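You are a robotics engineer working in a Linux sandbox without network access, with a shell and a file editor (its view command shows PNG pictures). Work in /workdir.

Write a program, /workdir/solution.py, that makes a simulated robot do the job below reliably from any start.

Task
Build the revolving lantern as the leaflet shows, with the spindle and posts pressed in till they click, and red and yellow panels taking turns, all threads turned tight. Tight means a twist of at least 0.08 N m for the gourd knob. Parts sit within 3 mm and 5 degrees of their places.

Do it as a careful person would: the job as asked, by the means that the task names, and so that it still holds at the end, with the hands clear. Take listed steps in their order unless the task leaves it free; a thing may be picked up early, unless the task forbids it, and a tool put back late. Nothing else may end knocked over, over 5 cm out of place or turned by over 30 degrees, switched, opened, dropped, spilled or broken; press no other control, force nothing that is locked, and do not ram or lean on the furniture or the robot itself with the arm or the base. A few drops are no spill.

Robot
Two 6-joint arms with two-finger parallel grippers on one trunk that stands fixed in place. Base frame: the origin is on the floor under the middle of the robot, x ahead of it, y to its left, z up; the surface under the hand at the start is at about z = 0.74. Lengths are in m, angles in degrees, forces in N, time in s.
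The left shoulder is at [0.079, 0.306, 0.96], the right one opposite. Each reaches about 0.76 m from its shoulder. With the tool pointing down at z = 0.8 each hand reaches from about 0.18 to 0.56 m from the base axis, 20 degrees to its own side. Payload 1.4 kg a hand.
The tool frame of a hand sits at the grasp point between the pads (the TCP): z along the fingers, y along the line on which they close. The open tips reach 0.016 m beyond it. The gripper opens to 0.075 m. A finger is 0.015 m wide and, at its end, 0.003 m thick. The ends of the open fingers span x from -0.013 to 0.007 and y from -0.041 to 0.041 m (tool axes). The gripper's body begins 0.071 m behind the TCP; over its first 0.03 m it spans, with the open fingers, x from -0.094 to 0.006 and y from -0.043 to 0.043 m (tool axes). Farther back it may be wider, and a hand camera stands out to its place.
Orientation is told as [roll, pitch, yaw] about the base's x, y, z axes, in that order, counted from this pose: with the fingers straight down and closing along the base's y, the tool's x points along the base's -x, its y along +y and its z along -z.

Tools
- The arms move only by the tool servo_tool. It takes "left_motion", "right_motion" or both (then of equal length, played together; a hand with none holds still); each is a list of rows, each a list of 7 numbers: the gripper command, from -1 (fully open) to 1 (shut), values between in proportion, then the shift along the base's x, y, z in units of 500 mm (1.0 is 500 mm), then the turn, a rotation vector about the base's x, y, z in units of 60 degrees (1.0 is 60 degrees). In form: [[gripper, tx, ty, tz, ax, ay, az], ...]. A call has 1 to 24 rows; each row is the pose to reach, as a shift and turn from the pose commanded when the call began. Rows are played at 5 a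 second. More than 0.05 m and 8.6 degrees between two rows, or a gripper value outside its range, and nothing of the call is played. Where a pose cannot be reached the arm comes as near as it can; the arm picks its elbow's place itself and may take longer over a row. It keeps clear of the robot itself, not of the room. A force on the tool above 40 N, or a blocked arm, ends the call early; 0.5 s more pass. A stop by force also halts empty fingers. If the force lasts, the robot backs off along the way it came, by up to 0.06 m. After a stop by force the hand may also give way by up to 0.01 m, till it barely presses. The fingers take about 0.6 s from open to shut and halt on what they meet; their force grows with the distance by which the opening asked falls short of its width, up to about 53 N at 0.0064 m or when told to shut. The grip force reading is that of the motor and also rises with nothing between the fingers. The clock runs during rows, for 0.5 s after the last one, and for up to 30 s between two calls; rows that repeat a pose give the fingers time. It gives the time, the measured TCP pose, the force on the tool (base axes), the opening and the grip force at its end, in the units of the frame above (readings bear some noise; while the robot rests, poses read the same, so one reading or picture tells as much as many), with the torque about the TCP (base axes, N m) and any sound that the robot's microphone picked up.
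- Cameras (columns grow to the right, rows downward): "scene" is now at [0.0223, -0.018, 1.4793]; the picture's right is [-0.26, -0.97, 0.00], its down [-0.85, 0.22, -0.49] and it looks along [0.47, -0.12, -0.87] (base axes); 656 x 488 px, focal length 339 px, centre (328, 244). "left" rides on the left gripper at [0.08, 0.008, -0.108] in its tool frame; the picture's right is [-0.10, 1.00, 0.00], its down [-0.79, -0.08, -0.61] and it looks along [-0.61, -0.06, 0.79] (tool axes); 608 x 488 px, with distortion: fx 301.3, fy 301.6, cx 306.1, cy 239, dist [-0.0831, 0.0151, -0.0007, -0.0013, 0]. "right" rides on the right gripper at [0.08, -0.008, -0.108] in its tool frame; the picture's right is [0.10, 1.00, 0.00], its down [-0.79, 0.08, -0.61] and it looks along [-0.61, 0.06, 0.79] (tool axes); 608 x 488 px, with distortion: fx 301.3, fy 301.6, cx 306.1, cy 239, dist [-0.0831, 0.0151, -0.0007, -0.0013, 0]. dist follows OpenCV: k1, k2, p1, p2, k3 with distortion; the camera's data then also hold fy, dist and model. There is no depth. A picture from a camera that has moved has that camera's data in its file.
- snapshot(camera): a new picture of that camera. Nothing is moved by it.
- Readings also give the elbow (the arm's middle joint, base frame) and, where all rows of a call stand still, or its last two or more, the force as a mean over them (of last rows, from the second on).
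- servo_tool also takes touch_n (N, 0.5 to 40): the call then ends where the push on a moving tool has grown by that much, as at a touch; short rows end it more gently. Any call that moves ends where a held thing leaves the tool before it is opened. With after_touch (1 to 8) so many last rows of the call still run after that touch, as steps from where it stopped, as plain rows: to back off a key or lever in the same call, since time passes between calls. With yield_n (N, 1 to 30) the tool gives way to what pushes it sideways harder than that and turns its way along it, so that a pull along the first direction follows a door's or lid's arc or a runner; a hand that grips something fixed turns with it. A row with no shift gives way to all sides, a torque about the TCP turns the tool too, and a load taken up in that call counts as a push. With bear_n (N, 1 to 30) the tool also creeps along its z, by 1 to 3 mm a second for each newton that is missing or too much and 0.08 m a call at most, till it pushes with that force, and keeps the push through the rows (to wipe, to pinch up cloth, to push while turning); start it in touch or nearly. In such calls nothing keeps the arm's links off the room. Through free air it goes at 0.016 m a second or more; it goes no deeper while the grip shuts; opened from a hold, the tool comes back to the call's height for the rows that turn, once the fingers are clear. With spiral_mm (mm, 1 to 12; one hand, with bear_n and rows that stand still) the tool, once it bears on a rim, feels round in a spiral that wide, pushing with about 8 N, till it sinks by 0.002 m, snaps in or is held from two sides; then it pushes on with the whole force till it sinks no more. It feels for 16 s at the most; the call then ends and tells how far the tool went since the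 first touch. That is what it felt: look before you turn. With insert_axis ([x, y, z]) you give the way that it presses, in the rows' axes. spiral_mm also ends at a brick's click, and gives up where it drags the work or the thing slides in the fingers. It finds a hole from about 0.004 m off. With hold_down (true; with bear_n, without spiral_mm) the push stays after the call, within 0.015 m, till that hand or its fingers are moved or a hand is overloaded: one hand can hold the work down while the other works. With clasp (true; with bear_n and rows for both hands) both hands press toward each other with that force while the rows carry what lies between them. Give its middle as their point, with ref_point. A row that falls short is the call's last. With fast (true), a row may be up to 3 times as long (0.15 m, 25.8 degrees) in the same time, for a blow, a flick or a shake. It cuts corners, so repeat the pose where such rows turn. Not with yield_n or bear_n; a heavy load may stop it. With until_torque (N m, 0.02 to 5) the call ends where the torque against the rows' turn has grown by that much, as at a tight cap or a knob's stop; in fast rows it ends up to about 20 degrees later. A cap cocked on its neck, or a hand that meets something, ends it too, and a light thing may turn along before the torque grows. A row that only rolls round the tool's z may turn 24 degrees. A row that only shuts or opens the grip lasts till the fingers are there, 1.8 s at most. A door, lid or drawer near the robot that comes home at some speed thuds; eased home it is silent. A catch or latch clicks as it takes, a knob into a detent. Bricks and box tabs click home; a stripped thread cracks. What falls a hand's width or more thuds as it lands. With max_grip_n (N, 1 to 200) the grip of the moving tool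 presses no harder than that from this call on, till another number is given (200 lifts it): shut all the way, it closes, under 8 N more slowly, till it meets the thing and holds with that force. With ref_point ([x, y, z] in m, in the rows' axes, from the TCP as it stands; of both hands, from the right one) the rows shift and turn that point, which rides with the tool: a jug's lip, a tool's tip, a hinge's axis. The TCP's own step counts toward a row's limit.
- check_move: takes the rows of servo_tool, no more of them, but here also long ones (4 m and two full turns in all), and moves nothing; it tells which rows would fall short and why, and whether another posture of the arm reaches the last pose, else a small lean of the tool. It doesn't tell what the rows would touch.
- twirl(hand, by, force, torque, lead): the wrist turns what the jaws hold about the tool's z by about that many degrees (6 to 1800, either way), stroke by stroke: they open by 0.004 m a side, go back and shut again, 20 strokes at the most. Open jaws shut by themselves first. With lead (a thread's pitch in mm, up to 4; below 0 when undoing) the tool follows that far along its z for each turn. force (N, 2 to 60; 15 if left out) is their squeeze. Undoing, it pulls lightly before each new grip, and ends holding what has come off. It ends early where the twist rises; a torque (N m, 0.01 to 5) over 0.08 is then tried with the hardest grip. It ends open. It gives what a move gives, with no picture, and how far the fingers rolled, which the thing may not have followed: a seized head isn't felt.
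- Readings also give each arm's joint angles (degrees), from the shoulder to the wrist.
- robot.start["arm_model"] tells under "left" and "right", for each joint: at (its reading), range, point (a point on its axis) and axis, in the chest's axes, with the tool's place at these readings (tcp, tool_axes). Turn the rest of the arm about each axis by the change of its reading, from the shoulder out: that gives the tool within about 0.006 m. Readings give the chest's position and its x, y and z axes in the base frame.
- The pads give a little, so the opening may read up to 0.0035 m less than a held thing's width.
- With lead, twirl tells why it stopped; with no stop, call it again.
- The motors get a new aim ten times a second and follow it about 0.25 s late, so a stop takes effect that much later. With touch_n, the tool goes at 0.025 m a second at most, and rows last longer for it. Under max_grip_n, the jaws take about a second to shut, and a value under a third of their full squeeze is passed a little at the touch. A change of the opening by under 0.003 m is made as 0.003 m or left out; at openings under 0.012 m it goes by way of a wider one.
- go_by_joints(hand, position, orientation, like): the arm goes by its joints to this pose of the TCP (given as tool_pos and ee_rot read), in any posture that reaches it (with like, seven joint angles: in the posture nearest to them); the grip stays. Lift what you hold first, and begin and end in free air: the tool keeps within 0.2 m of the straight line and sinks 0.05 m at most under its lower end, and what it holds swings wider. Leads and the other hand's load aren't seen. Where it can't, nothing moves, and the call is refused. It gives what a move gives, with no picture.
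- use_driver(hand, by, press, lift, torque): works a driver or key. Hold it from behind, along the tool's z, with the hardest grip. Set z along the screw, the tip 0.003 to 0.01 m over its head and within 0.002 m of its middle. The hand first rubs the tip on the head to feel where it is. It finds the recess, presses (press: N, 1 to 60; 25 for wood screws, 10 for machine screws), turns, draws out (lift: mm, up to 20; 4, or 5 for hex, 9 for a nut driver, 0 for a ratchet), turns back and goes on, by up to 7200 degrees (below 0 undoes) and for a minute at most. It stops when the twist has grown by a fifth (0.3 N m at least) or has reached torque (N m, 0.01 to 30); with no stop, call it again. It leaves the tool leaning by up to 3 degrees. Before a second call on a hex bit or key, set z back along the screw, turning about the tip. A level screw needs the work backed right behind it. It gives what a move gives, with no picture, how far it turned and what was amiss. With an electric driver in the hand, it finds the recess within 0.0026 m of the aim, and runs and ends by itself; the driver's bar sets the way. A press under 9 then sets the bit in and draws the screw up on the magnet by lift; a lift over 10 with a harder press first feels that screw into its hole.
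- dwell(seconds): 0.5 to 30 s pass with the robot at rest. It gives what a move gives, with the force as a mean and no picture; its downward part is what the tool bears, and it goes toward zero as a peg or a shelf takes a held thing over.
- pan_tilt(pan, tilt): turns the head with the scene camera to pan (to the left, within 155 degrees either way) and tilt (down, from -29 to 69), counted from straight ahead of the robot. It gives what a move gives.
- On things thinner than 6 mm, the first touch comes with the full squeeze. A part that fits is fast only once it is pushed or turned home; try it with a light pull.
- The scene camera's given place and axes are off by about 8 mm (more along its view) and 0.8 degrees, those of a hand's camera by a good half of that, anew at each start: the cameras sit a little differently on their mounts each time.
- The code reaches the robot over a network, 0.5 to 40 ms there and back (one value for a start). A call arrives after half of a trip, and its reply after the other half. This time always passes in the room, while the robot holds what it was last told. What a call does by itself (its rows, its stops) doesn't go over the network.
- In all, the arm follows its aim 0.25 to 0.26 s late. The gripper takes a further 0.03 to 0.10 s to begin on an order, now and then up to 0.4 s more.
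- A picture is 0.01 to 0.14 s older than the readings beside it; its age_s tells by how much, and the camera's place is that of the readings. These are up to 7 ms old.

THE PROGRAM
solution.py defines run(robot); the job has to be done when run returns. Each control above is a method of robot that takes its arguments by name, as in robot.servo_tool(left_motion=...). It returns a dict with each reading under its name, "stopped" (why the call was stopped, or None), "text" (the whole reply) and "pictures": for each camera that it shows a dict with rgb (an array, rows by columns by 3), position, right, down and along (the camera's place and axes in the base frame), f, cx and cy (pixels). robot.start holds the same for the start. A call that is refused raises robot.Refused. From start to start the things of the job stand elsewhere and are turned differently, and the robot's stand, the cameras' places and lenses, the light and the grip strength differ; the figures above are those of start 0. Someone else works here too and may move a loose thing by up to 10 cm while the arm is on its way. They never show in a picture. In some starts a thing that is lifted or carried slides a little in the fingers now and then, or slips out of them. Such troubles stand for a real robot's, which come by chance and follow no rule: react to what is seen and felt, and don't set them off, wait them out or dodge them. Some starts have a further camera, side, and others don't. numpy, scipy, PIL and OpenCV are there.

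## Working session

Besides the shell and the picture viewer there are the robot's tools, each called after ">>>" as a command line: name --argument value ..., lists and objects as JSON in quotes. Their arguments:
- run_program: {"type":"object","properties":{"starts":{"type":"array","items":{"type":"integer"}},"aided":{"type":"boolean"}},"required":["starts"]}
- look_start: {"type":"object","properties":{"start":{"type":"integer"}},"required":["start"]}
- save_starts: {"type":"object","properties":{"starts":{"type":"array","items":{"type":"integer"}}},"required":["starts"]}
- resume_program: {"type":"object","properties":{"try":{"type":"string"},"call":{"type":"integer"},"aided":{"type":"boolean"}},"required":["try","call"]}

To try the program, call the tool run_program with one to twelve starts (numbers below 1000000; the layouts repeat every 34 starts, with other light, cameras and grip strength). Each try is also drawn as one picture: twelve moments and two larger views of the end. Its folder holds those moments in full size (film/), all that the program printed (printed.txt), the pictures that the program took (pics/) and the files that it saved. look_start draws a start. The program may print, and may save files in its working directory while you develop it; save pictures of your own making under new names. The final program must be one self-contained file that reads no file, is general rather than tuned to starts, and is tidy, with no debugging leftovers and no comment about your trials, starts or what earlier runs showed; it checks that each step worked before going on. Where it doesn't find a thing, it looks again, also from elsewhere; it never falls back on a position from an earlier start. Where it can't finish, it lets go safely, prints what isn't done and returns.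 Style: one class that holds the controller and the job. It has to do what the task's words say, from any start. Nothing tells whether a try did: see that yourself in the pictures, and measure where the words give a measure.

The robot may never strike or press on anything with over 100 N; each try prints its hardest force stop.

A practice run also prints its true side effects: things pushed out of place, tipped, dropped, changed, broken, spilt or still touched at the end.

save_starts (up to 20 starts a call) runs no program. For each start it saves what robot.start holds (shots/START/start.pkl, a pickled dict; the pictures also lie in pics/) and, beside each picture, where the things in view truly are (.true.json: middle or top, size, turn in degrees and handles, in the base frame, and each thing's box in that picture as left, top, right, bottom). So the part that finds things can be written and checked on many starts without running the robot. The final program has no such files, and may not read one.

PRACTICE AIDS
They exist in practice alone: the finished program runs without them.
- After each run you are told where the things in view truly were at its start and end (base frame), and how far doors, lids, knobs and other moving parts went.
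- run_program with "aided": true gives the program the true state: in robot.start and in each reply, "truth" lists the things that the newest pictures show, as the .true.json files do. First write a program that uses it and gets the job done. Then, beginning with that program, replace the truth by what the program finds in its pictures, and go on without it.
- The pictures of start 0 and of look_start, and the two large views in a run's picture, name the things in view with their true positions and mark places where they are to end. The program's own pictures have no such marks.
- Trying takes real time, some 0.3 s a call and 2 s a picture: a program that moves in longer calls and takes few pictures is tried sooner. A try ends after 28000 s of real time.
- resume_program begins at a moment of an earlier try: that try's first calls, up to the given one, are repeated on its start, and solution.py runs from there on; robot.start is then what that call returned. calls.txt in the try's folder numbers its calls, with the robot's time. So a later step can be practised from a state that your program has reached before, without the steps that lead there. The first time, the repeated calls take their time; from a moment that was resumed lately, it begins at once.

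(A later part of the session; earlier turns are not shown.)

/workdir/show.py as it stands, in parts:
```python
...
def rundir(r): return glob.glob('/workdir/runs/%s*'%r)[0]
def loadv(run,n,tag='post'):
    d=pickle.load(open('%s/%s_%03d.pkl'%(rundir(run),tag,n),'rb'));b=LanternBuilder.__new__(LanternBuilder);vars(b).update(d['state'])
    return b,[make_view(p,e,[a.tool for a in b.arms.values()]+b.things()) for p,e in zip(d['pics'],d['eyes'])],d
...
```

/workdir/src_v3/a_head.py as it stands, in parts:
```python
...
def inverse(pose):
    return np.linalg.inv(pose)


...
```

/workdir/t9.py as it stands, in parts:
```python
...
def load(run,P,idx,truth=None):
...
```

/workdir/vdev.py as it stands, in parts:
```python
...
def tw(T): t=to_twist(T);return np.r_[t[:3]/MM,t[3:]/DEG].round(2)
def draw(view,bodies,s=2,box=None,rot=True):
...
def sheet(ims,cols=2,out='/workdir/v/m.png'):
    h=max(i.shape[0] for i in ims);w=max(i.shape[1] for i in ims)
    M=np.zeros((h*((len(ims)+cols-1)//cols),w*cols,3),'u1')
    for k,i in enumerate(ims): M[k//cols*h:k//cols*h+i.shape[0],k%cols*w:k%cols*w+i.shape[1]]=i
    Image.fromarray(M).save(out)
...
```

>>> run_program --starts '[240,241,242,244,245,248,252,255,259,261,264,270]'

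```text
start 240: the program ran to its end; ended at 95 s after 86 calls; force stops 0; side effects: none; picture: runs/025_start240/film.png
truly, at the start (base frame, m): lantern base middle [0.36, -0.05, 0.756], turned -90.0 degrees; candle ring middle [0.241, -0.396, 0.756], turned 41.0 degrees; paper rotor middle [0.227, -0.249, 0.778], turned -80.0 degrees; red lantern panel middle [0.46, -0.222, 0.81], turned 0.0 degrees; yellow lantern panel middle [0.46, -0.306, 0.81], turned 0.0 degrees; red lantern panel middle [0.46, -0.26, 0.81], turned 0.0 degrees; yellow lantern panel middle [0.46, -0.348, 0.81], turned 0.0 degrees; red lantern panel middle [0.46, -0.386, 0.81], turned 0.0 degrees; yellow lantern panel middle [0.46, -0.428, 0.81], turned 0.0 degrees; lantern crown middle [0.273, 0.228, 0.762], turned -97.0 degrees; lantern spindle middle [0.465, 0.11, 0.806], turned -90.0 degrees; grooved post middle [0.465, 0.35, 0.824], turned -90.0 degrees; grooved post middle [0.465, 0.31, 0.824], turned -90.0 degrees; grooved post middle [0.465, 0.27, 0.824], turned -90.0 degrees; grooved post middle [0.465, 0.23, 0.824], turned -90.0 degrees; grooved post middle [0.465, 0.19, 0.824], turned -90.0 degrees
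truly, at the end (base frame, m): lantern base middle [0.36, -0.05, 0.756], turned -90.0 degrees; candle ring middle [0.241, -0.396, 0.756], turned 41.0 degrees; paper rotor middle [0.227, -0.249, 0.778], turned -80.0 degrees; red lantern panel middle [0.46, -0.222, 0.81], turned 0.0 degrees; yellow lantern panel middle [0.46, -0.306, 0.81], turned 0.0 degrees; red lantern panel middle [0.46, -0.26, 0.81], turned 0.0 degrees; yellow lantern panel middle [0.46, -0.348, 0.81], turned 0.0 degrees; red lantern panel middle [0.46, -0.386, 0.81], turned 0.0 degrees; yellow lantern panel middle [0.46, -0.428, 0.81], turned 0.0 degrees; lantern crown middle [0.273, 0.228, 0.762], turned -97.0 degrees; lantern spindle middle [0.465, 0.11, 0.806], turned -90.0 degrees; grooved post middle [0.465, 0.35, 0.824], turned -90.0 degrees; grooved post middle [0.465, 0.31, 0.824], turned -90.0 degrees; grooved post middle [0.465, 0.27, 0.824], turned -90.0 degrees; grooved post middle [0.465, 0.23, 0.824], turned -90.0 degrees; grooved post middle [0.465, 0.19, 0.824], turned -90.0 degrees
Trouble: the fingers have missed the knob.
Trouble: no hand can bring the knob to its place.
Trouble: the fingers have missed the base.
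Trouble: the fingers have missed the base.
Trouble: the fingers have missed the base.
Trouble: the fingers have missed the base.
Trouble: the fingers have missed the base.
Trouble: the fingers have missed the base.
Not done: the job has stopped before the spindle is fitted; the later steps are left, too.

start 241: the program ran to its end; ended at 625 s after 557 calls; force stops 0; side effects: none; picture: runs/025_start241/film.png
truly, at the start (base frame, m): lantern base middle [0.305, -0.063, 0.756], turned -73.0 degrees; candle ring middle [0.4, -0.49, 0.756], turned -37.0 degrees; paper rotor middle [0.338, -0.287, 0.778], turned -79.0 degrees; red lantern panel middle [0.46, -0.222, 0.81], turned 0.0 degrees; yellow lantern panel middle [0.46, -0.306, 0.81], turned 0.0 degrees; red lantern panel middle [0.46, -0.26, 0.81], turned 0.0 degrees; yellow lantern panel middle [0.46, -0.348, 0.81], turned 0.0 degrees; red lantern panel middle [0.46, -0.386, 0.81], turned 0.0 degrees; yellow lantern panel middle [0.46, -0.428, 0.81], turned 0.0 degrees; lantern crown middle [0.251, 0.258, 0.762], turned -90.0 degrees; lantern spindle middle [0.465, 0.11, 0.806], turned -90.0 degrees; grooved post middle [0.465, 0.35, 0.824], turned -90.0 degrees; grooved post middle [0.465, 0.31, 0.824], turned -90.0 degrees; grooved post middle [0.465, 0.27, 0.824], turned -90.0 degrees; grooved post middle [0.465, 0.23, 0.824], turned -90.0 degrees; grooved post middle [0.465, 0.19, 0.824], turned -90.0 degrees
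truly, at the end (base frame, m): lantern base middle [0.305, -0.063, 0.756], turned -73.0 degrees; candle ring middle [0.306, -0.064, 0.775], turned 153.0 degrees; paper rotor middle [0.305, -0.063, 0.857], turned -33.0 degrees; red lantern panel middle [0.363, -0.117, 0.835], turned 47.0 degrees; yellow lantern panel middle [0.288, -0.139, 0.835], turned -13.0 degrees; red lantern panel middle [0.323, 0.012, 0.835], turned -13.0 degrees; yellow lantern panel middle [0.38, -0.04, 0.835], turned 107.0 degrees; red lantern panel middle [0.231, -0.085, 0.835], turned 107.0 degrees; yellow lantern panel middle [0.249, -0.01, 0.835], turned 46.0 degrees; lantern crown middle [0.305, -0.063, 0.923], turned -74.0 degrees; lantern spindle middle [0.305, -0.063, 0.822], turned -148.0 degrees; grooved post middle [0.279, 0.023, 0.837], turned -133.0 degrees; grooved post middle [0.367, 0.002, 0.837], turned -73.0 degrees; grooved post middle [0.218, -0.043, 0.837], turned -74.0 degrees; grooved post middle [0.393, -0.084, 0.837], turned -73.0 degrees; grooved post middle [0.244, -0.129, 0.837], turned -73.0 degrees
The lantern is built.

start 242: the program ran to its end; ended at 105 s after 99 calls; force stops 0; side effects: none; picture: runs/025_start242/film.png
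truly, at the start (base frame, m): lantern base middle [0.428, -0.115, 0.756], turned -172.0 degrees; candle ring middle [0.411, -0.57, 0.756], turned -163.0 degrees; paper rotor middle [0.331, -0.438, 0.778], turned -105.0 degrees; red lantern panel middle [0.46, -0.272, 0.81], turned 0.0 degrees; yellow lantern panel middle [0.46, -0.356, 0.81], turned 0.0 degrees; red lantern panel middle [0.46, -0.31, 0.81], turned 0.0 degrees; yellow lantern panel middle [0.46, -0.398, 0.81], turned 0.0 degrees; red lantern panel middle [0.46, -0.436, 0.81], turned 0.0 degrees; yellow lantern panel middle [0.46, -0.478, 0.81], turned 0.0 degrees; lantern crown middle [0.291, 0.229, 0.762], turned -92.0 degrees; lantern spindle middle [0.465, 0.06, 0.806], turned -90.0 degrees; grooved post middle [0.465, 0.3, 0.824], turned -90.0 degrees; grooved post middle [0.465, 0.26, 0.824], turned -90.0 degrees; grooved post middle [0.465, 0.22, 0.824], turned -90.0 degrees; grooved post middle [0.465, 0.18, 0.824], turned -90.0 degrees; grooved post middle [0.465, 0.14, 0.824], turned -90.0 degrees
truly, at the end (base frame, m): lantern base middle [0.428, -0.115, 0.756], turned -172.0 degrees; candle ring middle [0.411, -0.57, 0.756], turned -163.0 degrees; paper rotor middle [0.331, -0.438, 0.778], turned -105.0 degrees; red lantern panel middle [0.46, -0.272, 0.81], turned 0.0 degrees; yellow lantern panel middle [0.46, -0.356, 0.81], turned 0.0 degrees; red lantern panel middle [0.46, -0.31, 0.81], turned 0.0 degrees; yellow lantern panel middle [0.46, -0.395, 0.81], turned 0.0 degrees; red lantern panel middle [0.46, -0.436, 0.81], turned 0.0 degrees; yellow lantern panel middle [0.46, -0.478, 0.81], turned 0.0 degrees; lantern crown middle [0.291, 0.229, 0.762], turned -92.0 degrees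; lantern spindle middle [0.465, 0.06, 0.806], turned -90.0 degrees; grooved post middle [0.465, 0.3, 0.824], turned -90.0 degrees; grooved post middle [0.465, 0.26, 0.824], turned -90.0 degrees; grooved post middle [0.465, 0.22, 0.824], turned -90.0 degrees; grooved post middle [0.465, 0.18, 0.824], turned -90.0 degrees; grooved post middle [0.465, 0.14, 0.824], turned -90.0 degrees
Trouble: the fingers have missed the knob.
Trouble: the fingers have missed the knob.
Trouble: the fingers have missed the base.
Trouble: the fingers have missed the base.
Trouble: the fingers have missed the base.
Trouble: the fingers have missed the base.
Trouble: the fingers have missed the base.
Trouble: the fingers have missed the base.
Not done: the job has stopped before the spindle is fitted; the later steps are left, too.

start 244: the program ran to its end; ended at 660 s after 594 calls; force stops 0; side effects: none; picture: runs/025_start244/film.png
truly, at the start (base frame, m): lantern base middle [0.39, -0.083, 0.756], turned 169.0 degrees; candle ring middle [0.33, -0.444, 0.756], turned 7.0 degrees; paper rotor middle [0.328, -0.294, 0.778], turned -66.0 degrees; red lantern panel middle [0.46, -0.272, 0.81], turned 0.0 degrees; yellow lantern panel middle [0.46, -0.356, 0.81], turned 0.0 degrees; red lantern panel middle [0.46, -0.31, 0.81], turned 0.0 degrees; yellow lantern panel middle [0.46, -0.398, 0.81], turned 0.0 degrees; red lantern panel middle [0.46, -0.436, 0.81], turned 0.0 degrees; yellow lantern panel middle [0.46, -0.478, 0.81], turned 0.0 degrees; lantern crown middle [0.284, 0.184, 0.762], turned -90.0 degrees; lantern spindle middle [0.465, 0.06, 0.806], turned -90.0 degrees; grooved post middle [0.465, 0.3, 0.824], turned -90.0 degrees; grooved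 post middle [0.465, 0.26, 0.824], turned -90.0 degrees; grooved post middle [0.465, 0.22, 0.824], turned -90.0 degrees; grooved post middle [0.465, 0.18, 0.824], turned -90.0 degrees; grooved post middle [0.465, 0.14, 0.824], turned -90.0 degrees
truly, at the end (base frame, m): lantern base middle [0.28, -0.075, 0.756], turned 161.0 degrees; candle ring middle [0.28, -0.074, 0.775], turned -139.0 degrees; paper rotor middle [0.28, -0.075, 0.857], turned -24.0 degrees; red lantern panel middle [0.255, -0.149, 0.835], turned -19.0 degrees; yellow lantern panel middle [0.306, -0.001, 0.835], turned -19.0 degrees; red lantern panel middle [0.357, -0.06, 0.835], turned 101.0 degrees; yellow lantern panel middle [0.204, -0.09, 0.835], turned 101.0 degrees; red lantern panel middle [0.229, -0.016, 0.835], turned 41.0 degrees; yellow lantern panel middle [0.331, -0.133, 0.835], turned 41.0 degrees; lantern crown middle [0.279, -0.075, 0.923], turned -79.0 degrees; grooved post middle [0.263, 0.013, 0.837], turned -139.0 degrees; grooved post middle [0.348, -0.016, 0.837], turned -80.0 degrees; grooved post middle [0.195, -0.046, 0.837], turned -79.0 degrees; grooved post middle [0.365, -0.105, 0.837], turned -78.0 degrees; grooved post middle [0.212, -0.135, 0.837], turned -80.0 degrees; grooved post middle [0.297, -0.164, 0.837], turned -139.0 degrees
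Trouble: the post 4 does not click in.
Trouble: the left hand was stopped on its way.
The lantern is built.

start 245: the program ran to its end; ended at 715 s after 626 calls; force stops 0; side effects: none; picture: runs/025_start245/film.png
truly, at the start (base frame, m): lantern base middle [0.36, -0.05, 0.756], turned -90.0 degrees; candle ring middle [0.406, -0.528, 0.756], turned -129.0 degrees; paper rotor middle [0.247, -0.25, 0.778], turned -92.0 degrees; red lantern panel middle [0.46, -0.222, 0.81], turned 0.0 degrees; yellow lantern panel middle [0.46, -0.306, 0.81], turned 0.0 degrees; red lantern panel middle [0.46, -0.26, 0.81], turned 0.0 degrees; yellow lantern panel middle [0.46, -0.348, 0.81], turned 0.0 degrees; red lantern panel middle [0.46, -0.386, 0.81], turned 0.0 degrees; yellow lantern panel middle [0.46, -0.428, 0.81], turned 0.0 degrees; lantern crown middle [0.26, 0.246, 0.762], turned -93.0 degrees; lantern spindle middle [0.465, 0.11, 0.806], turned -90.0 degrees; grooved post middle [0.465, 0.35, 0.824], turned -90.0 degrees; grooved post middle [0.465, 0.31, 0.824], turned -90.0 degrees; grooved post middle [0.465, 0.27, 0.824], turned -90.0 degrees; grooved post middle [0.465, 0.23, 0.824], turned -90.0 degrees; grooved post middle [0.465, 0.19, 0.824], turned -90.0 degrees
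truly, at the end (base frame, m): lantern base middle [0.321, -0.069, 0.756], turned -78.0 degrees; candle ring middle [0.322, -0.07, 0.775], turned -78.0 degrees; paper rotor middle [0.321, -0.07, 0.857], turned -94.0 degrees; red lantern panel middle [0.397, -0.053, 0.835], turned 102.0 degrees; yellow lantern panel middle [0.245, -0.085, 0.835], turned 102.0 degrees; red lantern panel middle [0.269, -0.011, 0.835], turned 42.0 degrees; yellow lantern panel middle [0.345, 0.005, 0.835], turned -18.0 degrees; red lantern panel middle [0.296, -0.144, 0.835], turned -18.0 degrees; yellow lantern panel middle [0.374, -0.128, 0.835], turned 42.0 degrees; lantern crown middle [0.321, -0.069, 0.923], turned -79.0 degrees; lantern spindle middle [0.321, -0.069, 0.822], turned -153.0 degrees; grooved post middle [0.303, 0.019, 0.837], turned -138.0 degrees; grooved post middle [0.388, -0.01, 0.837], turned -79.0 degrees; grooved post middle [0.235, -0.041, 0.837], turned -79.0 degrees; grooved post middle [0.406, -0.098, 0.837], turned -78.0 degrees; grooved post middle [0.254, -0.129, 0.837], turned -78.0 degrees
Trouble: the panel 1 is not seen in its place.
Trouble: the panel 6 does not seem to sit right.
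Trouble: the knob is not where it was.
The lantern is built.

start 248: the program ran to its end; ended at 666 s after 604 calls; force stops 0; side effects: none; picture: runs/025_start248/film.png
truly, at the start (base frame, m): lantern base middle [0.454, -0.004, 0.756], turned -164.0 degrees; candle ring middle [0.29, -0.442, 0.756], turned 8.0 degrees; paper rotor middle [0.342, -0.32, 0.778], turned -34.0 degrees; red lantern panel middle [0.51, -0.172, 0.81], turned 0.0 degrees; yellow lantern panel middle [0.51, -0.256, 0.81], turned 0.0 degrees; red lantern panel middle [0.51, -0.21, 0.81], turned 0.0 degrees; yellow lantern panel middle [0.51, -0.298, 0.81], turned 0.0 degrees; red lantern panel middle [0.51, -0.336, 0.81], turned 0.0 degrees; yellow lantern panel middle [0.51, -0.378, 0.81], turned 0.0 degrees; lantern crown middle [0.35, 0.276, 0.762], turned -100.0 degrees; lantern spindle middle [0.515, 0.16, 0.806], turned -90.0 degrees; grooved post middle [0.515, 0.4, 0.824], turned -90.0 degrees; grooved post middle [0.515, 0.36, 0.824], turned -90.0 degrees; grooved post middle [0.515, 0.32, 0.824], turned -90.0 degrees; grooved post middle [0.515, 0.28, 0.824], turned -90.0 degrees; grooved post middle [0.515, 0.24, 0.824], turned -90.0 degrees
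truly, at the end (base frame, m): lantern base middle [0.315, -0.057, 0.756], turned 165.0 degrees; paper rotor middle [0.315, -0.057, 0.857], turned 11.0 degrees; red lantern panel middle [0.371, -0.112, 0.835], turned 45.0 degrees; yellow lantern panel middle [0.26, -0.002, 0.835], turned 45.0 degrees; red lantern panel middle [0.24, -0.078, 0.835], turned 105.0 degrees; yellow lantern panel middle [0.296, -0.133, 0.835], turned -15.0 degrees; red lantern panel middle [0.336, 0.018, 0.835], turned -15.0 degrees; yellow lantern panel middle [0.39, -0.036, 0.835], turned 105.0 degrees; lantern crown middle [0.315, -0.057, 0.923], turned -135.0 degrees; grooved post middle [0.291, 0.029, 0.837], turned -134.0 degrees; grooved post middle [0.378, 0.007, 0.837], turned 166.0 degrees; grooved post middle [0.228, -0.035, 0.837], turned -74.0 degrees; grooved post middle [0.402, -0.08, 0.837], turned -74.0 degrees; grooved post middle [0.252, -0.122, 0.837], turned -74.0 degrees; grooved post middle [0.339, -0.144, 0.837], turned -133.0 degrees; gourd knob middle [0.315, -0.057, 0.957], turned -50.0 degrees
Trouble: the base is not where it was.
The lantern is built.

start 252: the program ran to its end; ended at 677 s after 596 calls; force stops 0; side effects: none; picture: runs/025_start252/film.png
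truly, at the start (base frame, m): lantern base middle [0.41, -0.05, 0.756], turned -90.0 degrees; candle ring middle [0.587, -0.149, 0.756], turned -170.0 degrees; paper rotor middle [0.309, -0.257, 0.778], turned -83.0 degrees; red lantern panel middle [0.51, -0.222, 0.81], turned 0.0 degrees; yellow lantern panel middle [0.51, -0.306, 0.81], turned 0.0 degrees; red lantern panel middle [0.51, -0.26, 0.81], turned 0.0 degrees; yellow lantern panel middle [0.51, -0.348, 0.81], turned 0.0 degrees; red lantern panel middle [0.51, -0.386, 0.81], turned 0.0 degrees; yellow lantern panel middle [0.51, -0.428, 0.81], turned 0.0 degrees; lantern crown middle [0.307, 0.21, 0.762], turned -90.0 degrees; lantern spindle middle [0.515, 0.11, 0.806], turned -90.0 degrees; grooved post middle [0.515, 0.35, 0.824], turned -90.0 degrees; grooved post middle [0.515, 0.31, 0.824], turned -90.0 degrees; grooved post middle [0.515, 0.27, 0.824], turned -90.0 degrees; grooved post middle [0.515, 0.23, 0.824], turned -90.0 degrees; grooved post middle [0.515, 0.19, 0.824], turned -90.0 degrees
truly, at the end (base frame, m): lantern base middle [0.319, -0.063, 0.756], turned -78.0 degrees; candle ring middle [0.32, -0.063, 0.775], turned -168.0 degrees; paper rotor middle [0.319, -0.062, 0.857], turned -55.0 degrees; red lantern panel middle [0.296, -0.137, 0.835], turned -17.0 degrees; yellow lantern panel middle [0.343, 0.012, 0.835], turned -18.0 degrees; red lantern panel middle [0.396, -0.046, 0.835], turned 103.0 degrees; yellow lantern panel middle [0.243, -0.079, 0.835], turned 102.0 degrees; red lantern panel middle [0.267, -0.005, 0.835], turned 42.0 degrees; yellow lantern panel middle [0.372, -0.12, 0.835], turned 43.0 degrees; lantern crown middle [0.319, -0.063, 0.923], turned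 -78.0 degrees; grooved post middle [0.3, 0.025, 0.837], turned -138.0 degrees; grooved post middle [0.386, -0.002, 0.837], turned -78.0 degrees; grooved post middle [0.234, -0.036, 0.837], turned -79.0 degrees; grooved post middle [0.405, -0.09, 0.837], turned 101.0 degrees; grooved post middle [0.253, -0.124, 0.837], turned -79.0 degrees; grooved post middle [0.339, -0.151, 0.837], turned -139.0 degrees
Trouble: the ring is not where it was.
Trouble: the ring is not where it was.
The lantern is built.

start 255: the program ran to its end; ended at 690 s after 632 calls; force stops 0; side effects: none; picture: runs/025_start255/film.png
truly, at the start (base frame, m): lantern base middle [0.41, -0.05, 0.756], turned -90.0 degrees; candle ring middle [0.595, -0.09, 0.756], turned -153.0 degrees; paper rotor middle [0.324, -0.237, 0.778], turned 90.0 degrees; red lantern panel middle [0.51, -0.222, 0.81], turned 0.0 degrees; yellow lantern panel middle [0.51, -0.306, 0.81], turned 0.0 degrees; red lantern panel middle [0.51, -0.26, 0.81], turned 0.0 degrees; yellow lantern panel middle [0.51, -0.348, 0.81], turned 0.0 degrees; red lantern panel middle [0.51, -0.386, 0.81], turned 0.0 degrees; yellow lantern panel middle [0.51, -0.428, 0.81], turned 0.0 degrees; lantern crown middle [0.334, 0.245, 0.762], turned -77.0 degrees; lantern spindle middle [0.515, 0.11, 0.806], turned -90.0 degrees; grooved post middle [0.515, 0.35, 0.824], turned -90.0 degrees; grooved post middle [0.515, 0.31, 0.824], turned -90.0 degrees; grooved post middle [0.515, 0.27, 0.824], turned -90.0 degrees; grooved post middle [0.515, 0.23, 0.824], turned -90.0 degrees; grooved post middle [0.515, 0.19, 0.824], turned -90.0 degrees
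truly, at the end (base frame, m): lantern base middle [0.313, -0.042, 0.756], turned -72.0 degrees; candle ring middle [0.314, -0.042, 0.775], turned -88.0 degrees; paper rotor middle [0.313, -0.041, 0.857], turned 123.0 degrees; red lantern panel middle [0.297, -0.118, 0.835], turned -12.0 degrees; yellow lantern panel middle [0.33, 0.035, 0.835], turned -12.0 degrees; red lantern panel middle [0.387, -0.017, 0.835], turned 108.0 degrees; yellow lantern panel middle [0.24, -0.066, 0.835], turned 108.0 degrees; red lantern panel middle [0.256, 0.011, 0.835], turned 48.0 degrees; yellow lantern panel middle [0.371, -0.094, 0.835], turned 48.0 degrees; lantern crown middle [0.313, -0.042, 0.923], turned -73.0 degrees; grooved post middle [0.286, 0.044, 0.837], turned -133.0 degrees; grooved post middle [0.374, 0.025, 0.837], turned -72.0 degrees; grooved post middle [0.225, -0.023, 0.837], turned -72.0 degrees; grooved post middle [0.401, -0.061, 0.837], turned -73.0 degrees; grooved post middle [0.253, -0.109, 0.837], turned -73.0 degrees; grooved post middle [0.341, -0.128, 0.837], turned -74.0 degrees
The lantern is built.

start 259: the program ran to its end; ended at 508 s after 419 calls; force stops 0; side effects: none; picture: runs/025_start259/film.png
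truly, at the start (base frame, m): lantern base middle [0.353, 0.009, 0.756], turned 179.0 degrees; candle ring middle [0.626, -0.41, 0.756], turned -111.0 degrees; paper rotor middle [0.321, -0.355, 0.778], turned 90.0 degrees; red lantern panel middle [0.51, -0.172, 0.81], turned 0.0 degrees; yellow lantern panel middle [0.51, -0.256, 0.81], turned 0.0 degrees; red lantern panel middle [0.51, -0.21, 0.81], turned 0.0 degrees; yellow lantern panel middle [0.51, -0.298, 0.81], turned 0.0 degrees; red lantern panel middle [0.51, -0.336, 0.81], turned 0.0 degrees; yellow lantern panel middle [0.51, -0.378, 0.81], turned 0.0 degrees; lantern crown middle [0.364, 0.327, 0.762], turned -88.0 degrees; lantern spindle middle [0.515, 0.16, 0.806], turned -90.0 degrees; grooved post middle [0.515, 0.4, 0.824], turned -90.0 degrees; grooved post middle [0.515, 0.36, 0.824], turned -90.0 degrees; grooved post middle [0.515, 0.32, 0.824], turned -90.0 degrees; grooved post middle [0.515, 0.28, 0.824], turned -90.0 degrees; grooved post middle [0.515, 0.24, 0.824], turned -90.0 degrees
truly, at the end (base frame, m): lantern base middle [0.29, -0.038, 0.756], turned 163.0 degrees; candle ring middle [0.291, -0.038, 0.775], turned -2.0 degrees; paper rotor middle [0.29, -0.038, 0.857], turned 150.0 degrees; red lantern panel middle [0.516, -0.166, 0.81], turned 0.0 degrees; yellow lantern panel middle [0.554, -0.25, 0.811], turned -1.0 degrees; red lantern panel middle [0.527, -0.208, 0.81], turned 0.0 degrees; yellow lantern panel middle [0.554, -0.301, 0.811], turned 1.0 degrees; red lantern panel middle [0.523, -0.334, 0.81], turned 0.0 degrees; yellow lantern panel middle [0.518, -0.376, 0.81], turned 0.0 degrees; lantern crown middle [0.364, 0.327, 0.762], turned -88.0 degrees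; lantern spindle middle [0.29, -0.038, 0.822], turned -152.0 degrees; grooved post middle [0.515, 0.4, 0.824], turned -90.0 degrees; grooved post middle [0.515, 0.36, 0.824], turned -90.0 degrees; grooved post middle [0.204, -0.012, 0.837], turned -77.0 degrees; grooved post middle [0.376, -0.065, 0.837], turned -77.0 degrees; grooved post middle [0.224, -0.099, 0.837], turned -77.0 degrees
Trouble: the post 4 does not seem to sit right.
Trouble: the base is not where it was.
Trouble: the base is nowhere to be seen.
Trouble: the base is nowhere to be seen.
Trouble: the base is nowhere to be seen.
Trouble: the base is nowhere to be seen.
Trouble: the post 4 does not go home.
Not done: the job has stopped before post 4 is pressed in; the later steps are left, too.

start 261: the program ran to its end; ended at 688 s after 635 calls; force stops 0; side effects: none; picture: runs/025_start261/film.png
truly, at the start (base frame, m): lantern base middle [0.36, -0.05, 0.756], turned -90.0 degrees; candle ring middle [0.558, -0.415, 0.756], turned -26.0 degrees; paper rotor middle [0.283, -0.27, 0.778], turned 2.0 degrees; red lantern panel middle [0.46, -0.222, 0.81], turned 0.0 degrees; yellow lantern panel middle [0.46, -0.306, 0.81], turned 0.0 degrees; red lantern panel middle [0.46, -0.26, 0.81], turned 0.0 degrees; yellow lantern panel middle [0.46, -0.348, 0.81], turned 0.0 degrees; red lantern panel middle [0.46, -0.386, 0.81], turned 0.0 degrees; yellow lantern panel middle [0.46, -0.428, 0.81], turned 0.0 degrees; lantern crown middle [0.285, 0.241, 0.762], turned -89.0 degrees; lantern spindle middle [0.465, 0.11, 0.806], turned -90.0 degrees; grooved post middle [0.465, 0.35, 0.824], turned -90.0 degrees; grooved post middle [0.465, 0.31, 0.824], turned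 -90.0 degrees; grooved post middle [0.465, 0.27, 0.824], turned -90.0 degrees; grooved post middle [0.465, 0.23, 0.824], turned -90.0 degrees; grooved post middle [0.465, 0.19, 0.824], turned -90.0 degrees
truly, at the end (base frame, m): lantern base middle [0.328, -0.068, 0.756], turned -78.0 degrees; candle ring middle [0.328, -0.067, 0.775], turned -122.0 degrees; paper rotor middle [0.327, -0.068, 0.857], turned 43.0 degrees; red lantern panel middle [0.251, -0.085, 0.835], turned 102.0 degrees; yellow lantern panel middle [0.404, -0.051, 0.835], turned 102.0 degrees; red lantern panel middle [0.352, 0.007, 0.835], turned -18.0 degrees; yellow lantern panel middle [0.305, -0.142, 0.835], turned -17.0 degrees; red lantern panel middle [0.381, -0.125, 0.835], turned 42.0 degrees; yellow lantern panel middle [0.275, -0.01, 0.835], turned 42.0 degrees; lantern crown middle [0.327, -0.068, 0.923], turned -78.0 degrees; grooved post middle [0.308, 0.02, 0.837], turned -137.0 degrees; grooved post middle [0.394, -0.007, 0.837], turned -78.0 degrees; grooved post middle [0.242, -0.041, 0.837], turned -78.0 degrees; grooved post middle [0.413, -0.095, 0.837], turned 162.0 degrees; grooved post middle [0.261, -0.129, 0.837], turned -77.0 degrees; grooved post middle [0.347, -0.156, 0.837], turned 162.0 degrees
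Trouble: the ring does not go home.
The lantern is built.

start 264: the program ran to its end; ended at 676 s after 626 calls; force stops 0; side effects: none; picture: runs/025_start264/film.png
truly, at the start (base frame, m): lantern base middle [0.396, -0.013, 0.756], turned 103.0 degrees; candle ring middle [0.603, -0.469, 0.756], turned 158.0 degrees; paper rotor middle [0.284, -0.269, 0.778], turned -89.0 degrees; red lantern panel middle [0.51, -0.172, 0.81], turned 0.0 degrees; yellow lantern panel middle [0.51, -0.256, 0.81], turned 0.0 degrees; red lantern panel middle [0.51, -0.21, 0.81], turned 0.0 degrees; yellow lantern panel middle [0.51, -0.298, 0.81], turned 0.0 degrees; red lantern panel middle [0.51, -0.336, 0.81], turned 0.0 degrees; yellow lantern panel middle [0.51, -0.378, 0.81], turned 0.0 degrees; lantern crown middle [0.337, 0.306, 0.762], turned -79.0 degrees; lantern spindle middle [0.515, 0.16, 0.806], turned -90.0 degrees; grooved post middle [0.515, 0.4, 0.824], turned -90.0 degrees; grooved post middle [0.515, 0.36, 0.824], turned -90.0 degrees; grooved post middle [0.515, 0.32, 0.824], turned -90.0 degrees; grooved post middle [0.515, 0.28, 0.824], turned -90.0 degrees; grooved post middle [0.515, 0.24, 0.824], turned -90.0 degrees
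truly, at the end (base frame, m): lantern base middle [0.302, -0.061, 0.756], turned 102.0 degrees; candle ring middle [0.303, -0.061, 0.775], turned 162.0 degrees; paper rotor middle [0.302, -0.061, 0.857], turned -46.0 degrees; red lantern panel middle [0.25, -0.003, 0.835], turned 42.0 degrees; yellow lantern panel middle [0.226, -0.077, 0.835], turned 102.0 degrees; red lantern panel middle [0.279, -0.135, 0.835], turned -18.0 degrees; yellow lantern panel middle [0.326, 0.014, 0.835], turned -18.0 degrees; red lantern panel middle [0.379, -0.044, 0.835], turned 102.0 degrees; yellow lantern panel middle [0.354, -0.119, 0.835], turned 42.0 degrees; lantern crown middle [0.302, -0.061, 0.923], turned -138.0 degrees; lantern spindle middle [0.302, -0.061, 0.822], turned -157.0 degrees; grooved post middle [0.283, 0.027, 0.837], turned -136.0 degrees; grooved post middle [0.369, 0.0, 0.837], turned -78.0 degrees; grooved post middle [0.216, -0.033, 0.837], turned -77.0 degrees; grooved post middle [0.388, -0.088, 0.837], turned -78.0 degrees; grooved post middle [0.235, -0.121, 0.837], turned -77.0 degrees
The lantern is built.

start 270: the program ran to its end; ended at 672 s after 613 calls; force stops 0; side effects: none; picture: runs/025_start270/film.png
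truly, at the start (base frame, m): lantern base middle [0.287, -0.092, 0.756], turned 15.0 degrees; candle ring middle [0.437, -0.56, 0.756], turned 121.0 degrees; paper rotor middle [0.306, -0.436, 0.778], turned 8.0 degrees; red lantern panel middle [0.46, -0.272, 0.81], turned 0.0 degrees; yellow lantern panel middle [0.46, -0.356, 0.81], turned 0.0 degrees; red lantern panel middle [0.46, -0.31, 0.81], turned 0.0 degrees; yellow lantern panel middle [0.46, -0.398, 0.81], turned 0.0 degrees; red lantern panel middle [0.46, -0.436, 0.81], turned 0.0 degrees; yellow lantern panel middle [0.46, -0.478, 0.81], turned 0.0 degrees; lantern crown middle [0.276, 0.222, 0.762], turned -79.0 degrees; lantern spindle middle [0.465, 0.06, 0.806], turned -90.0 degrees; grooved post middle [0.465, 0.3, 0.824], turned -90.0 degrees; grooved post middle [0.465, 0.26, 0.824], turned -90.0 degrees; grooved post middle [0.465, 0.22, 0.824], turned -90.0 degrees; grooved post middle [0.465, 0.18, 0.824], turned -90.0 degrees; grooved post middle [0.465, 0.14, 0.824], turned -90.0 degrees
truly, at the end (base frame, m): lantern base middle [0.295, -0.082, 0.756], turned 40.0 degrees; candle ring middle [0.296, -0.081, 0.775], turned -154.0 degrees; paper rotor middle [0.296, -0.082, 0.857], turned 77.0 degrees; red lantern panel middle [0.372, -0.068, 0.835], turned 100.0 degrees; yellow lantern panel middle [0.322, -0.008, 0.835], turned -20.0 degrees; red lantern panel middle [0.269, -0.155, 0.835], turned -20.0 degrees; yellow lantern panel middle [0.218, -0.095, 0.835], turned 100.0 degrees; red lantern panel middle [0.245, -0.022, 0.835], turned 40.0 degrees; yellow lantern panel middle [0.345, -0.142, 0.835], turned 40.0 degrees; lantern crown middle [0.295, -0.082, 0.923], turned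 -81.0 degrees; grooved post middle [0.28, 0.007, 0.837], turned -140.0 degrees; grooved post middle [0.364, -0.024, 0.837], turned -81.0 degrees; grooved post middle [0.211, -0.051, 0.837], turned -80.0 degrees; grooved post middle [0.38, -0.112, 0.837], turned -80.0 degrees; grooved post middle [0.226, -0.139, 0.837], turned -80.0 degrees; grooved post middle [0.311, -0.17, 0.837], turned -140.0 degrees
Trouble: the spindle does not go in.
The lantern is built.
```

```bash
cd /workdir; head -42 runs/025_start240/log.txt | cut -c1-210
```

```text
  #1 t2.1  l 7rows g75 d[-82.4  98.7  15.5] r[ 3.2 -9.7 44.8] -> [ 199.5  530.7 1000. ] F[-0.4, 0.5, 0.4] M[-0.01, 0.0, 0.02] w75.0  
  #2 t4.7  r 10rows g75 d[-146.6 -342.1   37.1] r[ -4.2  -9.5 -44.9] -> [ 200.5 -529.7 1001.4] F[0.6, 1.8, -2.0] M[-0.02, 0.02, -0.03] w75.0  
FIND base True 0.4s seen 0.85/225 [357.78 -64.26 740.    -0.    -0.   -30.19]
FIND post rack True 0.2s seen 0.97/68 [466.21 220.31 740.    -0.    -0.     0.23]
FIND panel rack True 0.2s seen 0.66/44 [ 459.77 -345.75  740.     -0.      0.     -0.88]
FIND crown True 0.5s seen 0.87/301 [271.08 219.9  740.     0.    -0.    22.07]
FIND rotor True 0.7s seen 0.88/37 [ 223.69 -266.    740.     -0.     -0.      0.08]
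FIND leaflet True 0.9s seen 0.30/168 [600.46 -29.51 740.     0.     0.    -9.49]
FIND ring True 0.4s seen 0.83/39 [ 235.36 -416.98  740.     -0.      0.     62.  ]
FIND knob True 1.2s seen 0.88/22 [ 354.45 -243.85  740.     -0.      0.      0.11]
  #4 t13.7  l 19rows g75 d[ 191.8 -525.1 -128.1] r[  -3.   -23.4 -104.6] -> [392.7   3.1 873.8] F[0.7, 0.1, 2.0] M[0.05, -0.01, 0.01] w75.0  
LOOK #5 left 0.45s tool[-5.33 -8.13  6.14 -0.81  0.18  0.24]  all 0.73 base:0.77/722(0.7) rotor:0.79/151(1.4) panelrack:0.74/34(1.3) ring:0.70/33(1.2) knob:0.38/64(1.0)
  #6 t18.5  l 19rows g75 d[-193.6  529.6  128.2] r[  1.7  23.7 104.5] -> [ 197.   534.9 1000.6] F[0.0, -0.2, 0.4] M[-0.01, -0.03, -0.03] w75.0  
  #7 t21.9  r 14rows g75 d[ 183.6  393.9 -133.2] r[ 0.3  1.  53.2] -> [ 384.5 -133.3  868.1] F[-1.1, -0.8, -0.1] M[0.02, -0.02, 0.02] w75.0  
LOOK #8 right 0.51s tool[ -6.22 -10.98  22.96  -0.41   1.04   4.34]  all 0.58 base:0.81/709(0.5) postrack:0.92/79(0.4) panelrack:0.46/134(1.0) knob:0.31/133(1.7)
=== MARK survey call 8 t 21.9
  #9 t23.6  r 3rows g75 d[-48.2 -23.6  22.8] r[-1.  -1.2  1.9] -> [ 336.4 -157.8  888.6] F[0.8, 0.2, 0.6] M[0.0, 0.0, -0.01] w75.0  
LOOK #10 right 0.34s tool[-0.09 -1.5   1.92  0.09  0.09  0.25]  all 0.67 base:0.84/860(0.8) postrack:0.91/86(0.4) panelrack:0.51/130(0.4) knob:0.46/94(0.3)
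FIND knob True 1.3s seen 0.97/66 [ 356.04 -228.11  754.     86.53   56.23  -86.53]
PLAN knob 1 0.0s cost 3.7 right [ 347.82 -246.61  760.04   23.58  -36.28   63.06] [ 238.79 -562.1   762.99   40.57   23.42 -114.55]
  #11 t28.3  r 12rows g48 d[  7.5 -78.  -71.4] r[ 19.3 -25.2  59.5] -> [ 342.2 -238.9  818.8] F[0.9, 0.4, -0.5] M[-0.01, 0.01, 0.01] w48.1  
LOOK #12 right 0.34s tool[-14.16  14.34  -0.97  -1.62  -0.28   0.67]  all 0.53 base:0.65/437(1.1) crown:0.63/164(1.8) rotor:0.21/175(3.5) postrack:0.46/28(1.6) panelrack:0.17/12(3.9) knob:0.97/101(5.2)
FIND rotor False 0.9s seen 0.12/250 [ 221.57 -260.24  740.     -0.     -0.     -0.16]
  #13 t30.2  r 1rows g48 d[ 10.8 -20.7 -17.5] r[-0.7 -1.2  0. ] -> [ 350.4 -260.   799. ] F[0.8, 0.5, 0.8] M[0.0, 0.02, -0.02] w48.1  
  #14 t31.0  r 1rows g48 d[2.7 1.5 1.5] r[-0.2 -0.3  0.1] -> [ 354.4 -258.1  801.2] F[-0.5, 0.1, 0.5] M[-0.01, 0.0, -0.02] w48.1  
  #15 t31.9  r 2rows g48 d[  2.4  -0.1 -34.3] r[-0.2  0.   0.1] -> [ 359.9 -257.7  770.2] F[-1.2, 0.8, 2.0] M[-0.04, 0.05, -0.02] w48.1  
LOOK #16 right 0.28s tool[ 2.07 -2.48  3.68  0.05  0.04  0.31]  all 0.50 base:0.49/273(2.2) crown:0.68/62(0.1) rotor:0.97/102(4.5) knob:0.65/78(2.6)
  #17 t32.9  r 1rows g48 d[-7.8  0.9 -1.8] r[ 0.1  0.1 -0.6] -> [ 349.5 -256.6  765.3] F[1.1, -1.5, -1.1] M[-0.02, 0.04, 0.0] w48.1  
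  #18 t33.7  r 1rows g48 d[ 1.5 -0.3  2. ] r[-0.  -0.1 -0.2] -> [ 351.3 -256.4  767. ] F[-1.8, 1.1, 1.0] M[-0.01, 0.05, 0.03] w48.1  
  #19 t34.9  r 1rows g0 d[0. 0. 0.] r[0. 0. 0.] -> [ 351.8 -256.7  767.6] F[0.8, 0.1, 0.1] M[0.01, -0.03, 0.01] w0.0  
  #20 t36.2  r 1rows g48 d[0. 0. 0.] r[0. 0. 0.] -> [ 352.1 -256.7  768. ] F[0.0, 0.1, -0.6] M[0.0, -0.04, 0.01] w47.7  
  #21 t37.1  r 2rows g48 d[-2.4  0.4 43.6] r[-0.2  0.  -0.2] -> [ 349.1 -255.7  811.4] F[1.2, -0.2, -2.9] M[0.03, -0.08, 0.0] w47.7  
TROUBLE the fingers have missed the knob ['clear_site', 'stand_knob', 'relocate', 'take']
=== MARK trouble call 21 t 37.1
  #22 t40.1  r 12rows g75 d[-59.8  58.3  65.1] r[-20.4  25.2 -51.4] -> [ 289.6 -198.1  876.1] F[-1.3, -0.8, 0.0] M[-0.02, -0.02, 0.03] w74.5  
LOOK #23 right 0.30s tool[ 0.64 -4.2   4.83  0.12  0.21  0.04]  all 0.62 base:0.90/595(3.1) crown:0.82/73(1.4) rotor:0.92/113(3.9) postrack:0.74/84(1.8) panelrack:0.60/137(6.0) knob:0.00/48(0.0)
FIND knob True 1.4s seen 0.91/35 [ 397.62 -248.01  754.    -56.58   76.5    56.58]
PLAN knob 1 0.0s cost inf
PLAN knob 36 0.0s cost 3.2 right [ 403.61 -228.46  759.85  -39.91  -29.52 -101.31] [ 238.9  -561.91  763.16   38.51   22.23 -115.1 ]
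PLAN knob 1 0.0s cost inf
TROUBLE no hand can bring the knob to its place ['clear_site', 'stand_knob', 'prepare']
=== MARK trouble call 23 t 40.1
```

```bash
cd /workdir && grep -v "^  #" runs/025_start242/log.txt | sed -n '9,24p' | cut -c1-230
```

```text
LOOK #5 left 0.46s tool[-10.31  -2.26   4.87  -2.34  -0.86   0.45]  all 0.79 base:0.79/803(1.5) rotor:0.92/130(0.3) postrack:0.69/26(0.8) panelrack:0.97/29(0.7) ring:0.80/40(0.8) knob:0.96/53(1.7)
LOOK #8 right 0.44s tool[-8.02 -8.35 19.13  0.08  2.81  2.99]  all 0.56 base:0.79/623(1.0) postrack:0.89/54(0.1) panelrack:0.50/138(0.1)
=== MARK survey call 8 t 22.2
LOOK #10 right 0.46s tool[ 0.89  1.48  4.87  0.09  0.97 -0.13]  all 0.59 base:0.84/456(1.6) crown:0.76/17(0.6) rotor:0.81/136(0.5) postrack:0.71/77(0.5) panelrack:0.53/159(1.9) knob:0.47/51(1.3)
FIND knob True 1.4s seen 0.92/61 [ 353.95 -306.87  754.   -115.13   22.56  115.13]
PLAN knob 1 0.0s cost 5.6 right [ 335.2  -299.22  760.04   -7.93  -40.48  -21.22] [ 238.28 -581.72  762.99   45.54   18.86 -128.59]
LOOK #12 right 0.27s tool[-12.39  -0.01  11.88  -1.3    0.07   0.34]  all 0.58 base:0.56/451(2.2) rotor:0.73/224(2.4) panelrack:0.87/126(3.8) knob:0.98/106(3.0)
LOOK #16 right 0.25s tool[-1.02 -1.36  0.63 -0.12 -0.13  0.12]  all 0.62 base:0.58/438(1.1) rotor:0.74/242(1.0) panelrack:0.91/117(1.3) knob:1.00/97(0.9)
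TROUBLE the fingers have missed the knob ['clear_site', 'stand_knob', 'relocate', 'take']
=== MARK trouble call 22 t 36.8
LOOK #26 right 0.22s tool[-0.98 -1.37  5.58  0.42 -0.11 -0.03]  all 0.66 base:0.79/666(2.4) rotor:0.69/130(0.8) postrack:0.90/61(2.3) panelrack:0.60/126(1.3) knob:0.96/84(0.8)
FIND knob True 1.3s seen 0.96/73 [ 351.41 -305.62  754.   -114.91   22.89  114.91]
PLAN knob 1 0.0s cost inf
PLAN knob 36 0.0s cost 3.0 right [ 332.52 -297.78  759.85   -8.45  -42.43  -21.46] [ 239.43 -542.13  763.16   33.75   25.9  -100.87]
PLAN knob 1 0.0s cost 6.3 right [ 335.65 -299.08  761.73   -2.95  -14.81  -22.41] [ 240.16 -599.01  761.73   -6.88  -13.93  -52.23]
LOOK #28 right 0.23s tool[ 2.49  1.11  0.53 -0.25  0.14 -0.17]  all 0.67 base:0.73/554(2.9) rotor:0.72/238(1.4) panelrack:0.59/79(1.0) ring:0.60/40(0.6) knob:0.98/81(2.2)
```

```bash
cd /workdir && cat > t37.py <<'E'
from show import *
ims=[]
for r,n in(('025_start240',16),('025_start242',16)):
    b,vs,d=loadv(r,n);ims.append(draw(vs[0],vs[0].bodies,1))
    for a in b.arms.values(): print(r,a.name,tw(inverse(a.mount)@a.eye.pose))
for r in('025_start240','025_start242'):
    im=np.array(Image.open(sorted(glob.glob(rundir(r)+'/pics/*right*.png'))[0]).convert('RGB'))[::-1,::-1];ims.append(im)
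sheet(ims,2)
for r in sorted(glob.glob('/workdir/runs/02[345]*')):
    d=pickle.load(open(glob.glob(r+'/mark_survey*')[0],'rb'))['state']
    print(r[-3:],*[tw(inverse(a.mount)@a.eye.pose).round(1) for a in d['arms'].values()])
E
python3 t37.py; ls runs/025_start240/pics | head -5
```

```text
025_start240 left [-4.6   1.64 -2.19 -0.23 -0.33  0.09]
025_start240 right [ -0.78  -1.39 -13.23  -0.08  -0.2   -0.45]
025_start242 left [-0.44 -3.06 -5.24  0.23 -0.18 -0.34]
025_start242 right [ -6.03  -0.95 -12.14   0.08  -0.48   0.17]
102 [ 0.3  6.2 -2.9 -0.3 -0.  -0.1] [-3.  -3.6  3.   0.1 -0.3  0. ]
132 [-3.6  2.  -5.1 -0.1 -0.4 -0.2] [ 4.5 -0.6  2.3 -0.1  0.4  0.2]
205 [ 0.   2.6 -5.5 -0.1 -0.1 -0.3] [ 0.1  0.1 -0.8  0.   0.   0.2]
213 [-3.9 -1.2  2.6  0.  -0.2  0.3] [ 0.  -5.9  0.2  0.2  0.1  0.2]
216 [ 0.2 -2.4 -1.6  0.1 -0.1 -0.1] [ 0.7  0.9 11.4  0.1  0.  -0. ]
228 [ 2.5 -2.9 -3.1  0.1 -0.  -0.1] [ 1.   5.4  3.9 -0.   0.  -0. ]
240 [-4.6  1.6 -2.2 -0.2 -0.3  0.1] [ -0.8  -1.4 -13.2  -0.1  -0.2  -0.4]
241 [-3.1  0.2 -0.8 -0.1 -0.4 -0.3] [  0.3   0.4 -10.9   0.1   0.1   0.1]
242 [-0.4 -3.1 -5.2  0.2 -0.2 -0.3] [ -6.   -1.  -12.1   0.1  -0.5   0.2]
244 [  0.5  -3.2 -12.6   0.1  -0.1  -0.1] [ 1.2  0.8 -2.6 -0.1  0.1  0.1]
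245 [ 1.4  3.9  4.4 -0.4 -0.  -0.4] [-6.8  1.7 -5.3 -0.2 -0.5  0. ]
248 [ 4.1 -3.9  8.8 -0.2  0.2 -0.1] [4.  2.8 2.6 0.  0.4 0.1]
252 [ 0.4 -3.4 -8.8  0.2 -0.  -0.2] [ 3.3 -2.   6.8 -0.2  0.2  0.1]
255 [ 0.4  3.6  6.9  0.1 -0.  -0. ] [ 0.8  2.  -2.7 -0.2  0.   0.2]
259 [ 0.1  2.5  7.2 -0.4 -0.1 -0.2] [-2.6 -1.4  7.9  0.1 -0.1  0.3]
261 [ 1.8 -4.3  1.6  0.2  0.2  0. ] [ 0.4 -2.3  3.3 -0.   0.1 -0. ]
264 [ 5.1  1.7  5.1 -0.2  0.2 -0.5] [-2.4  3.8  6.5  0.  -0.3 -0.3]
270 [-0.5  1.3  2.2 -0.2  0.1  0.1] [-2.8  2.3  9.3 -0.3 -0.4 -0.3]
000_left.json
000_left.png
000_right.json
000_right.png
000_scene.json
```

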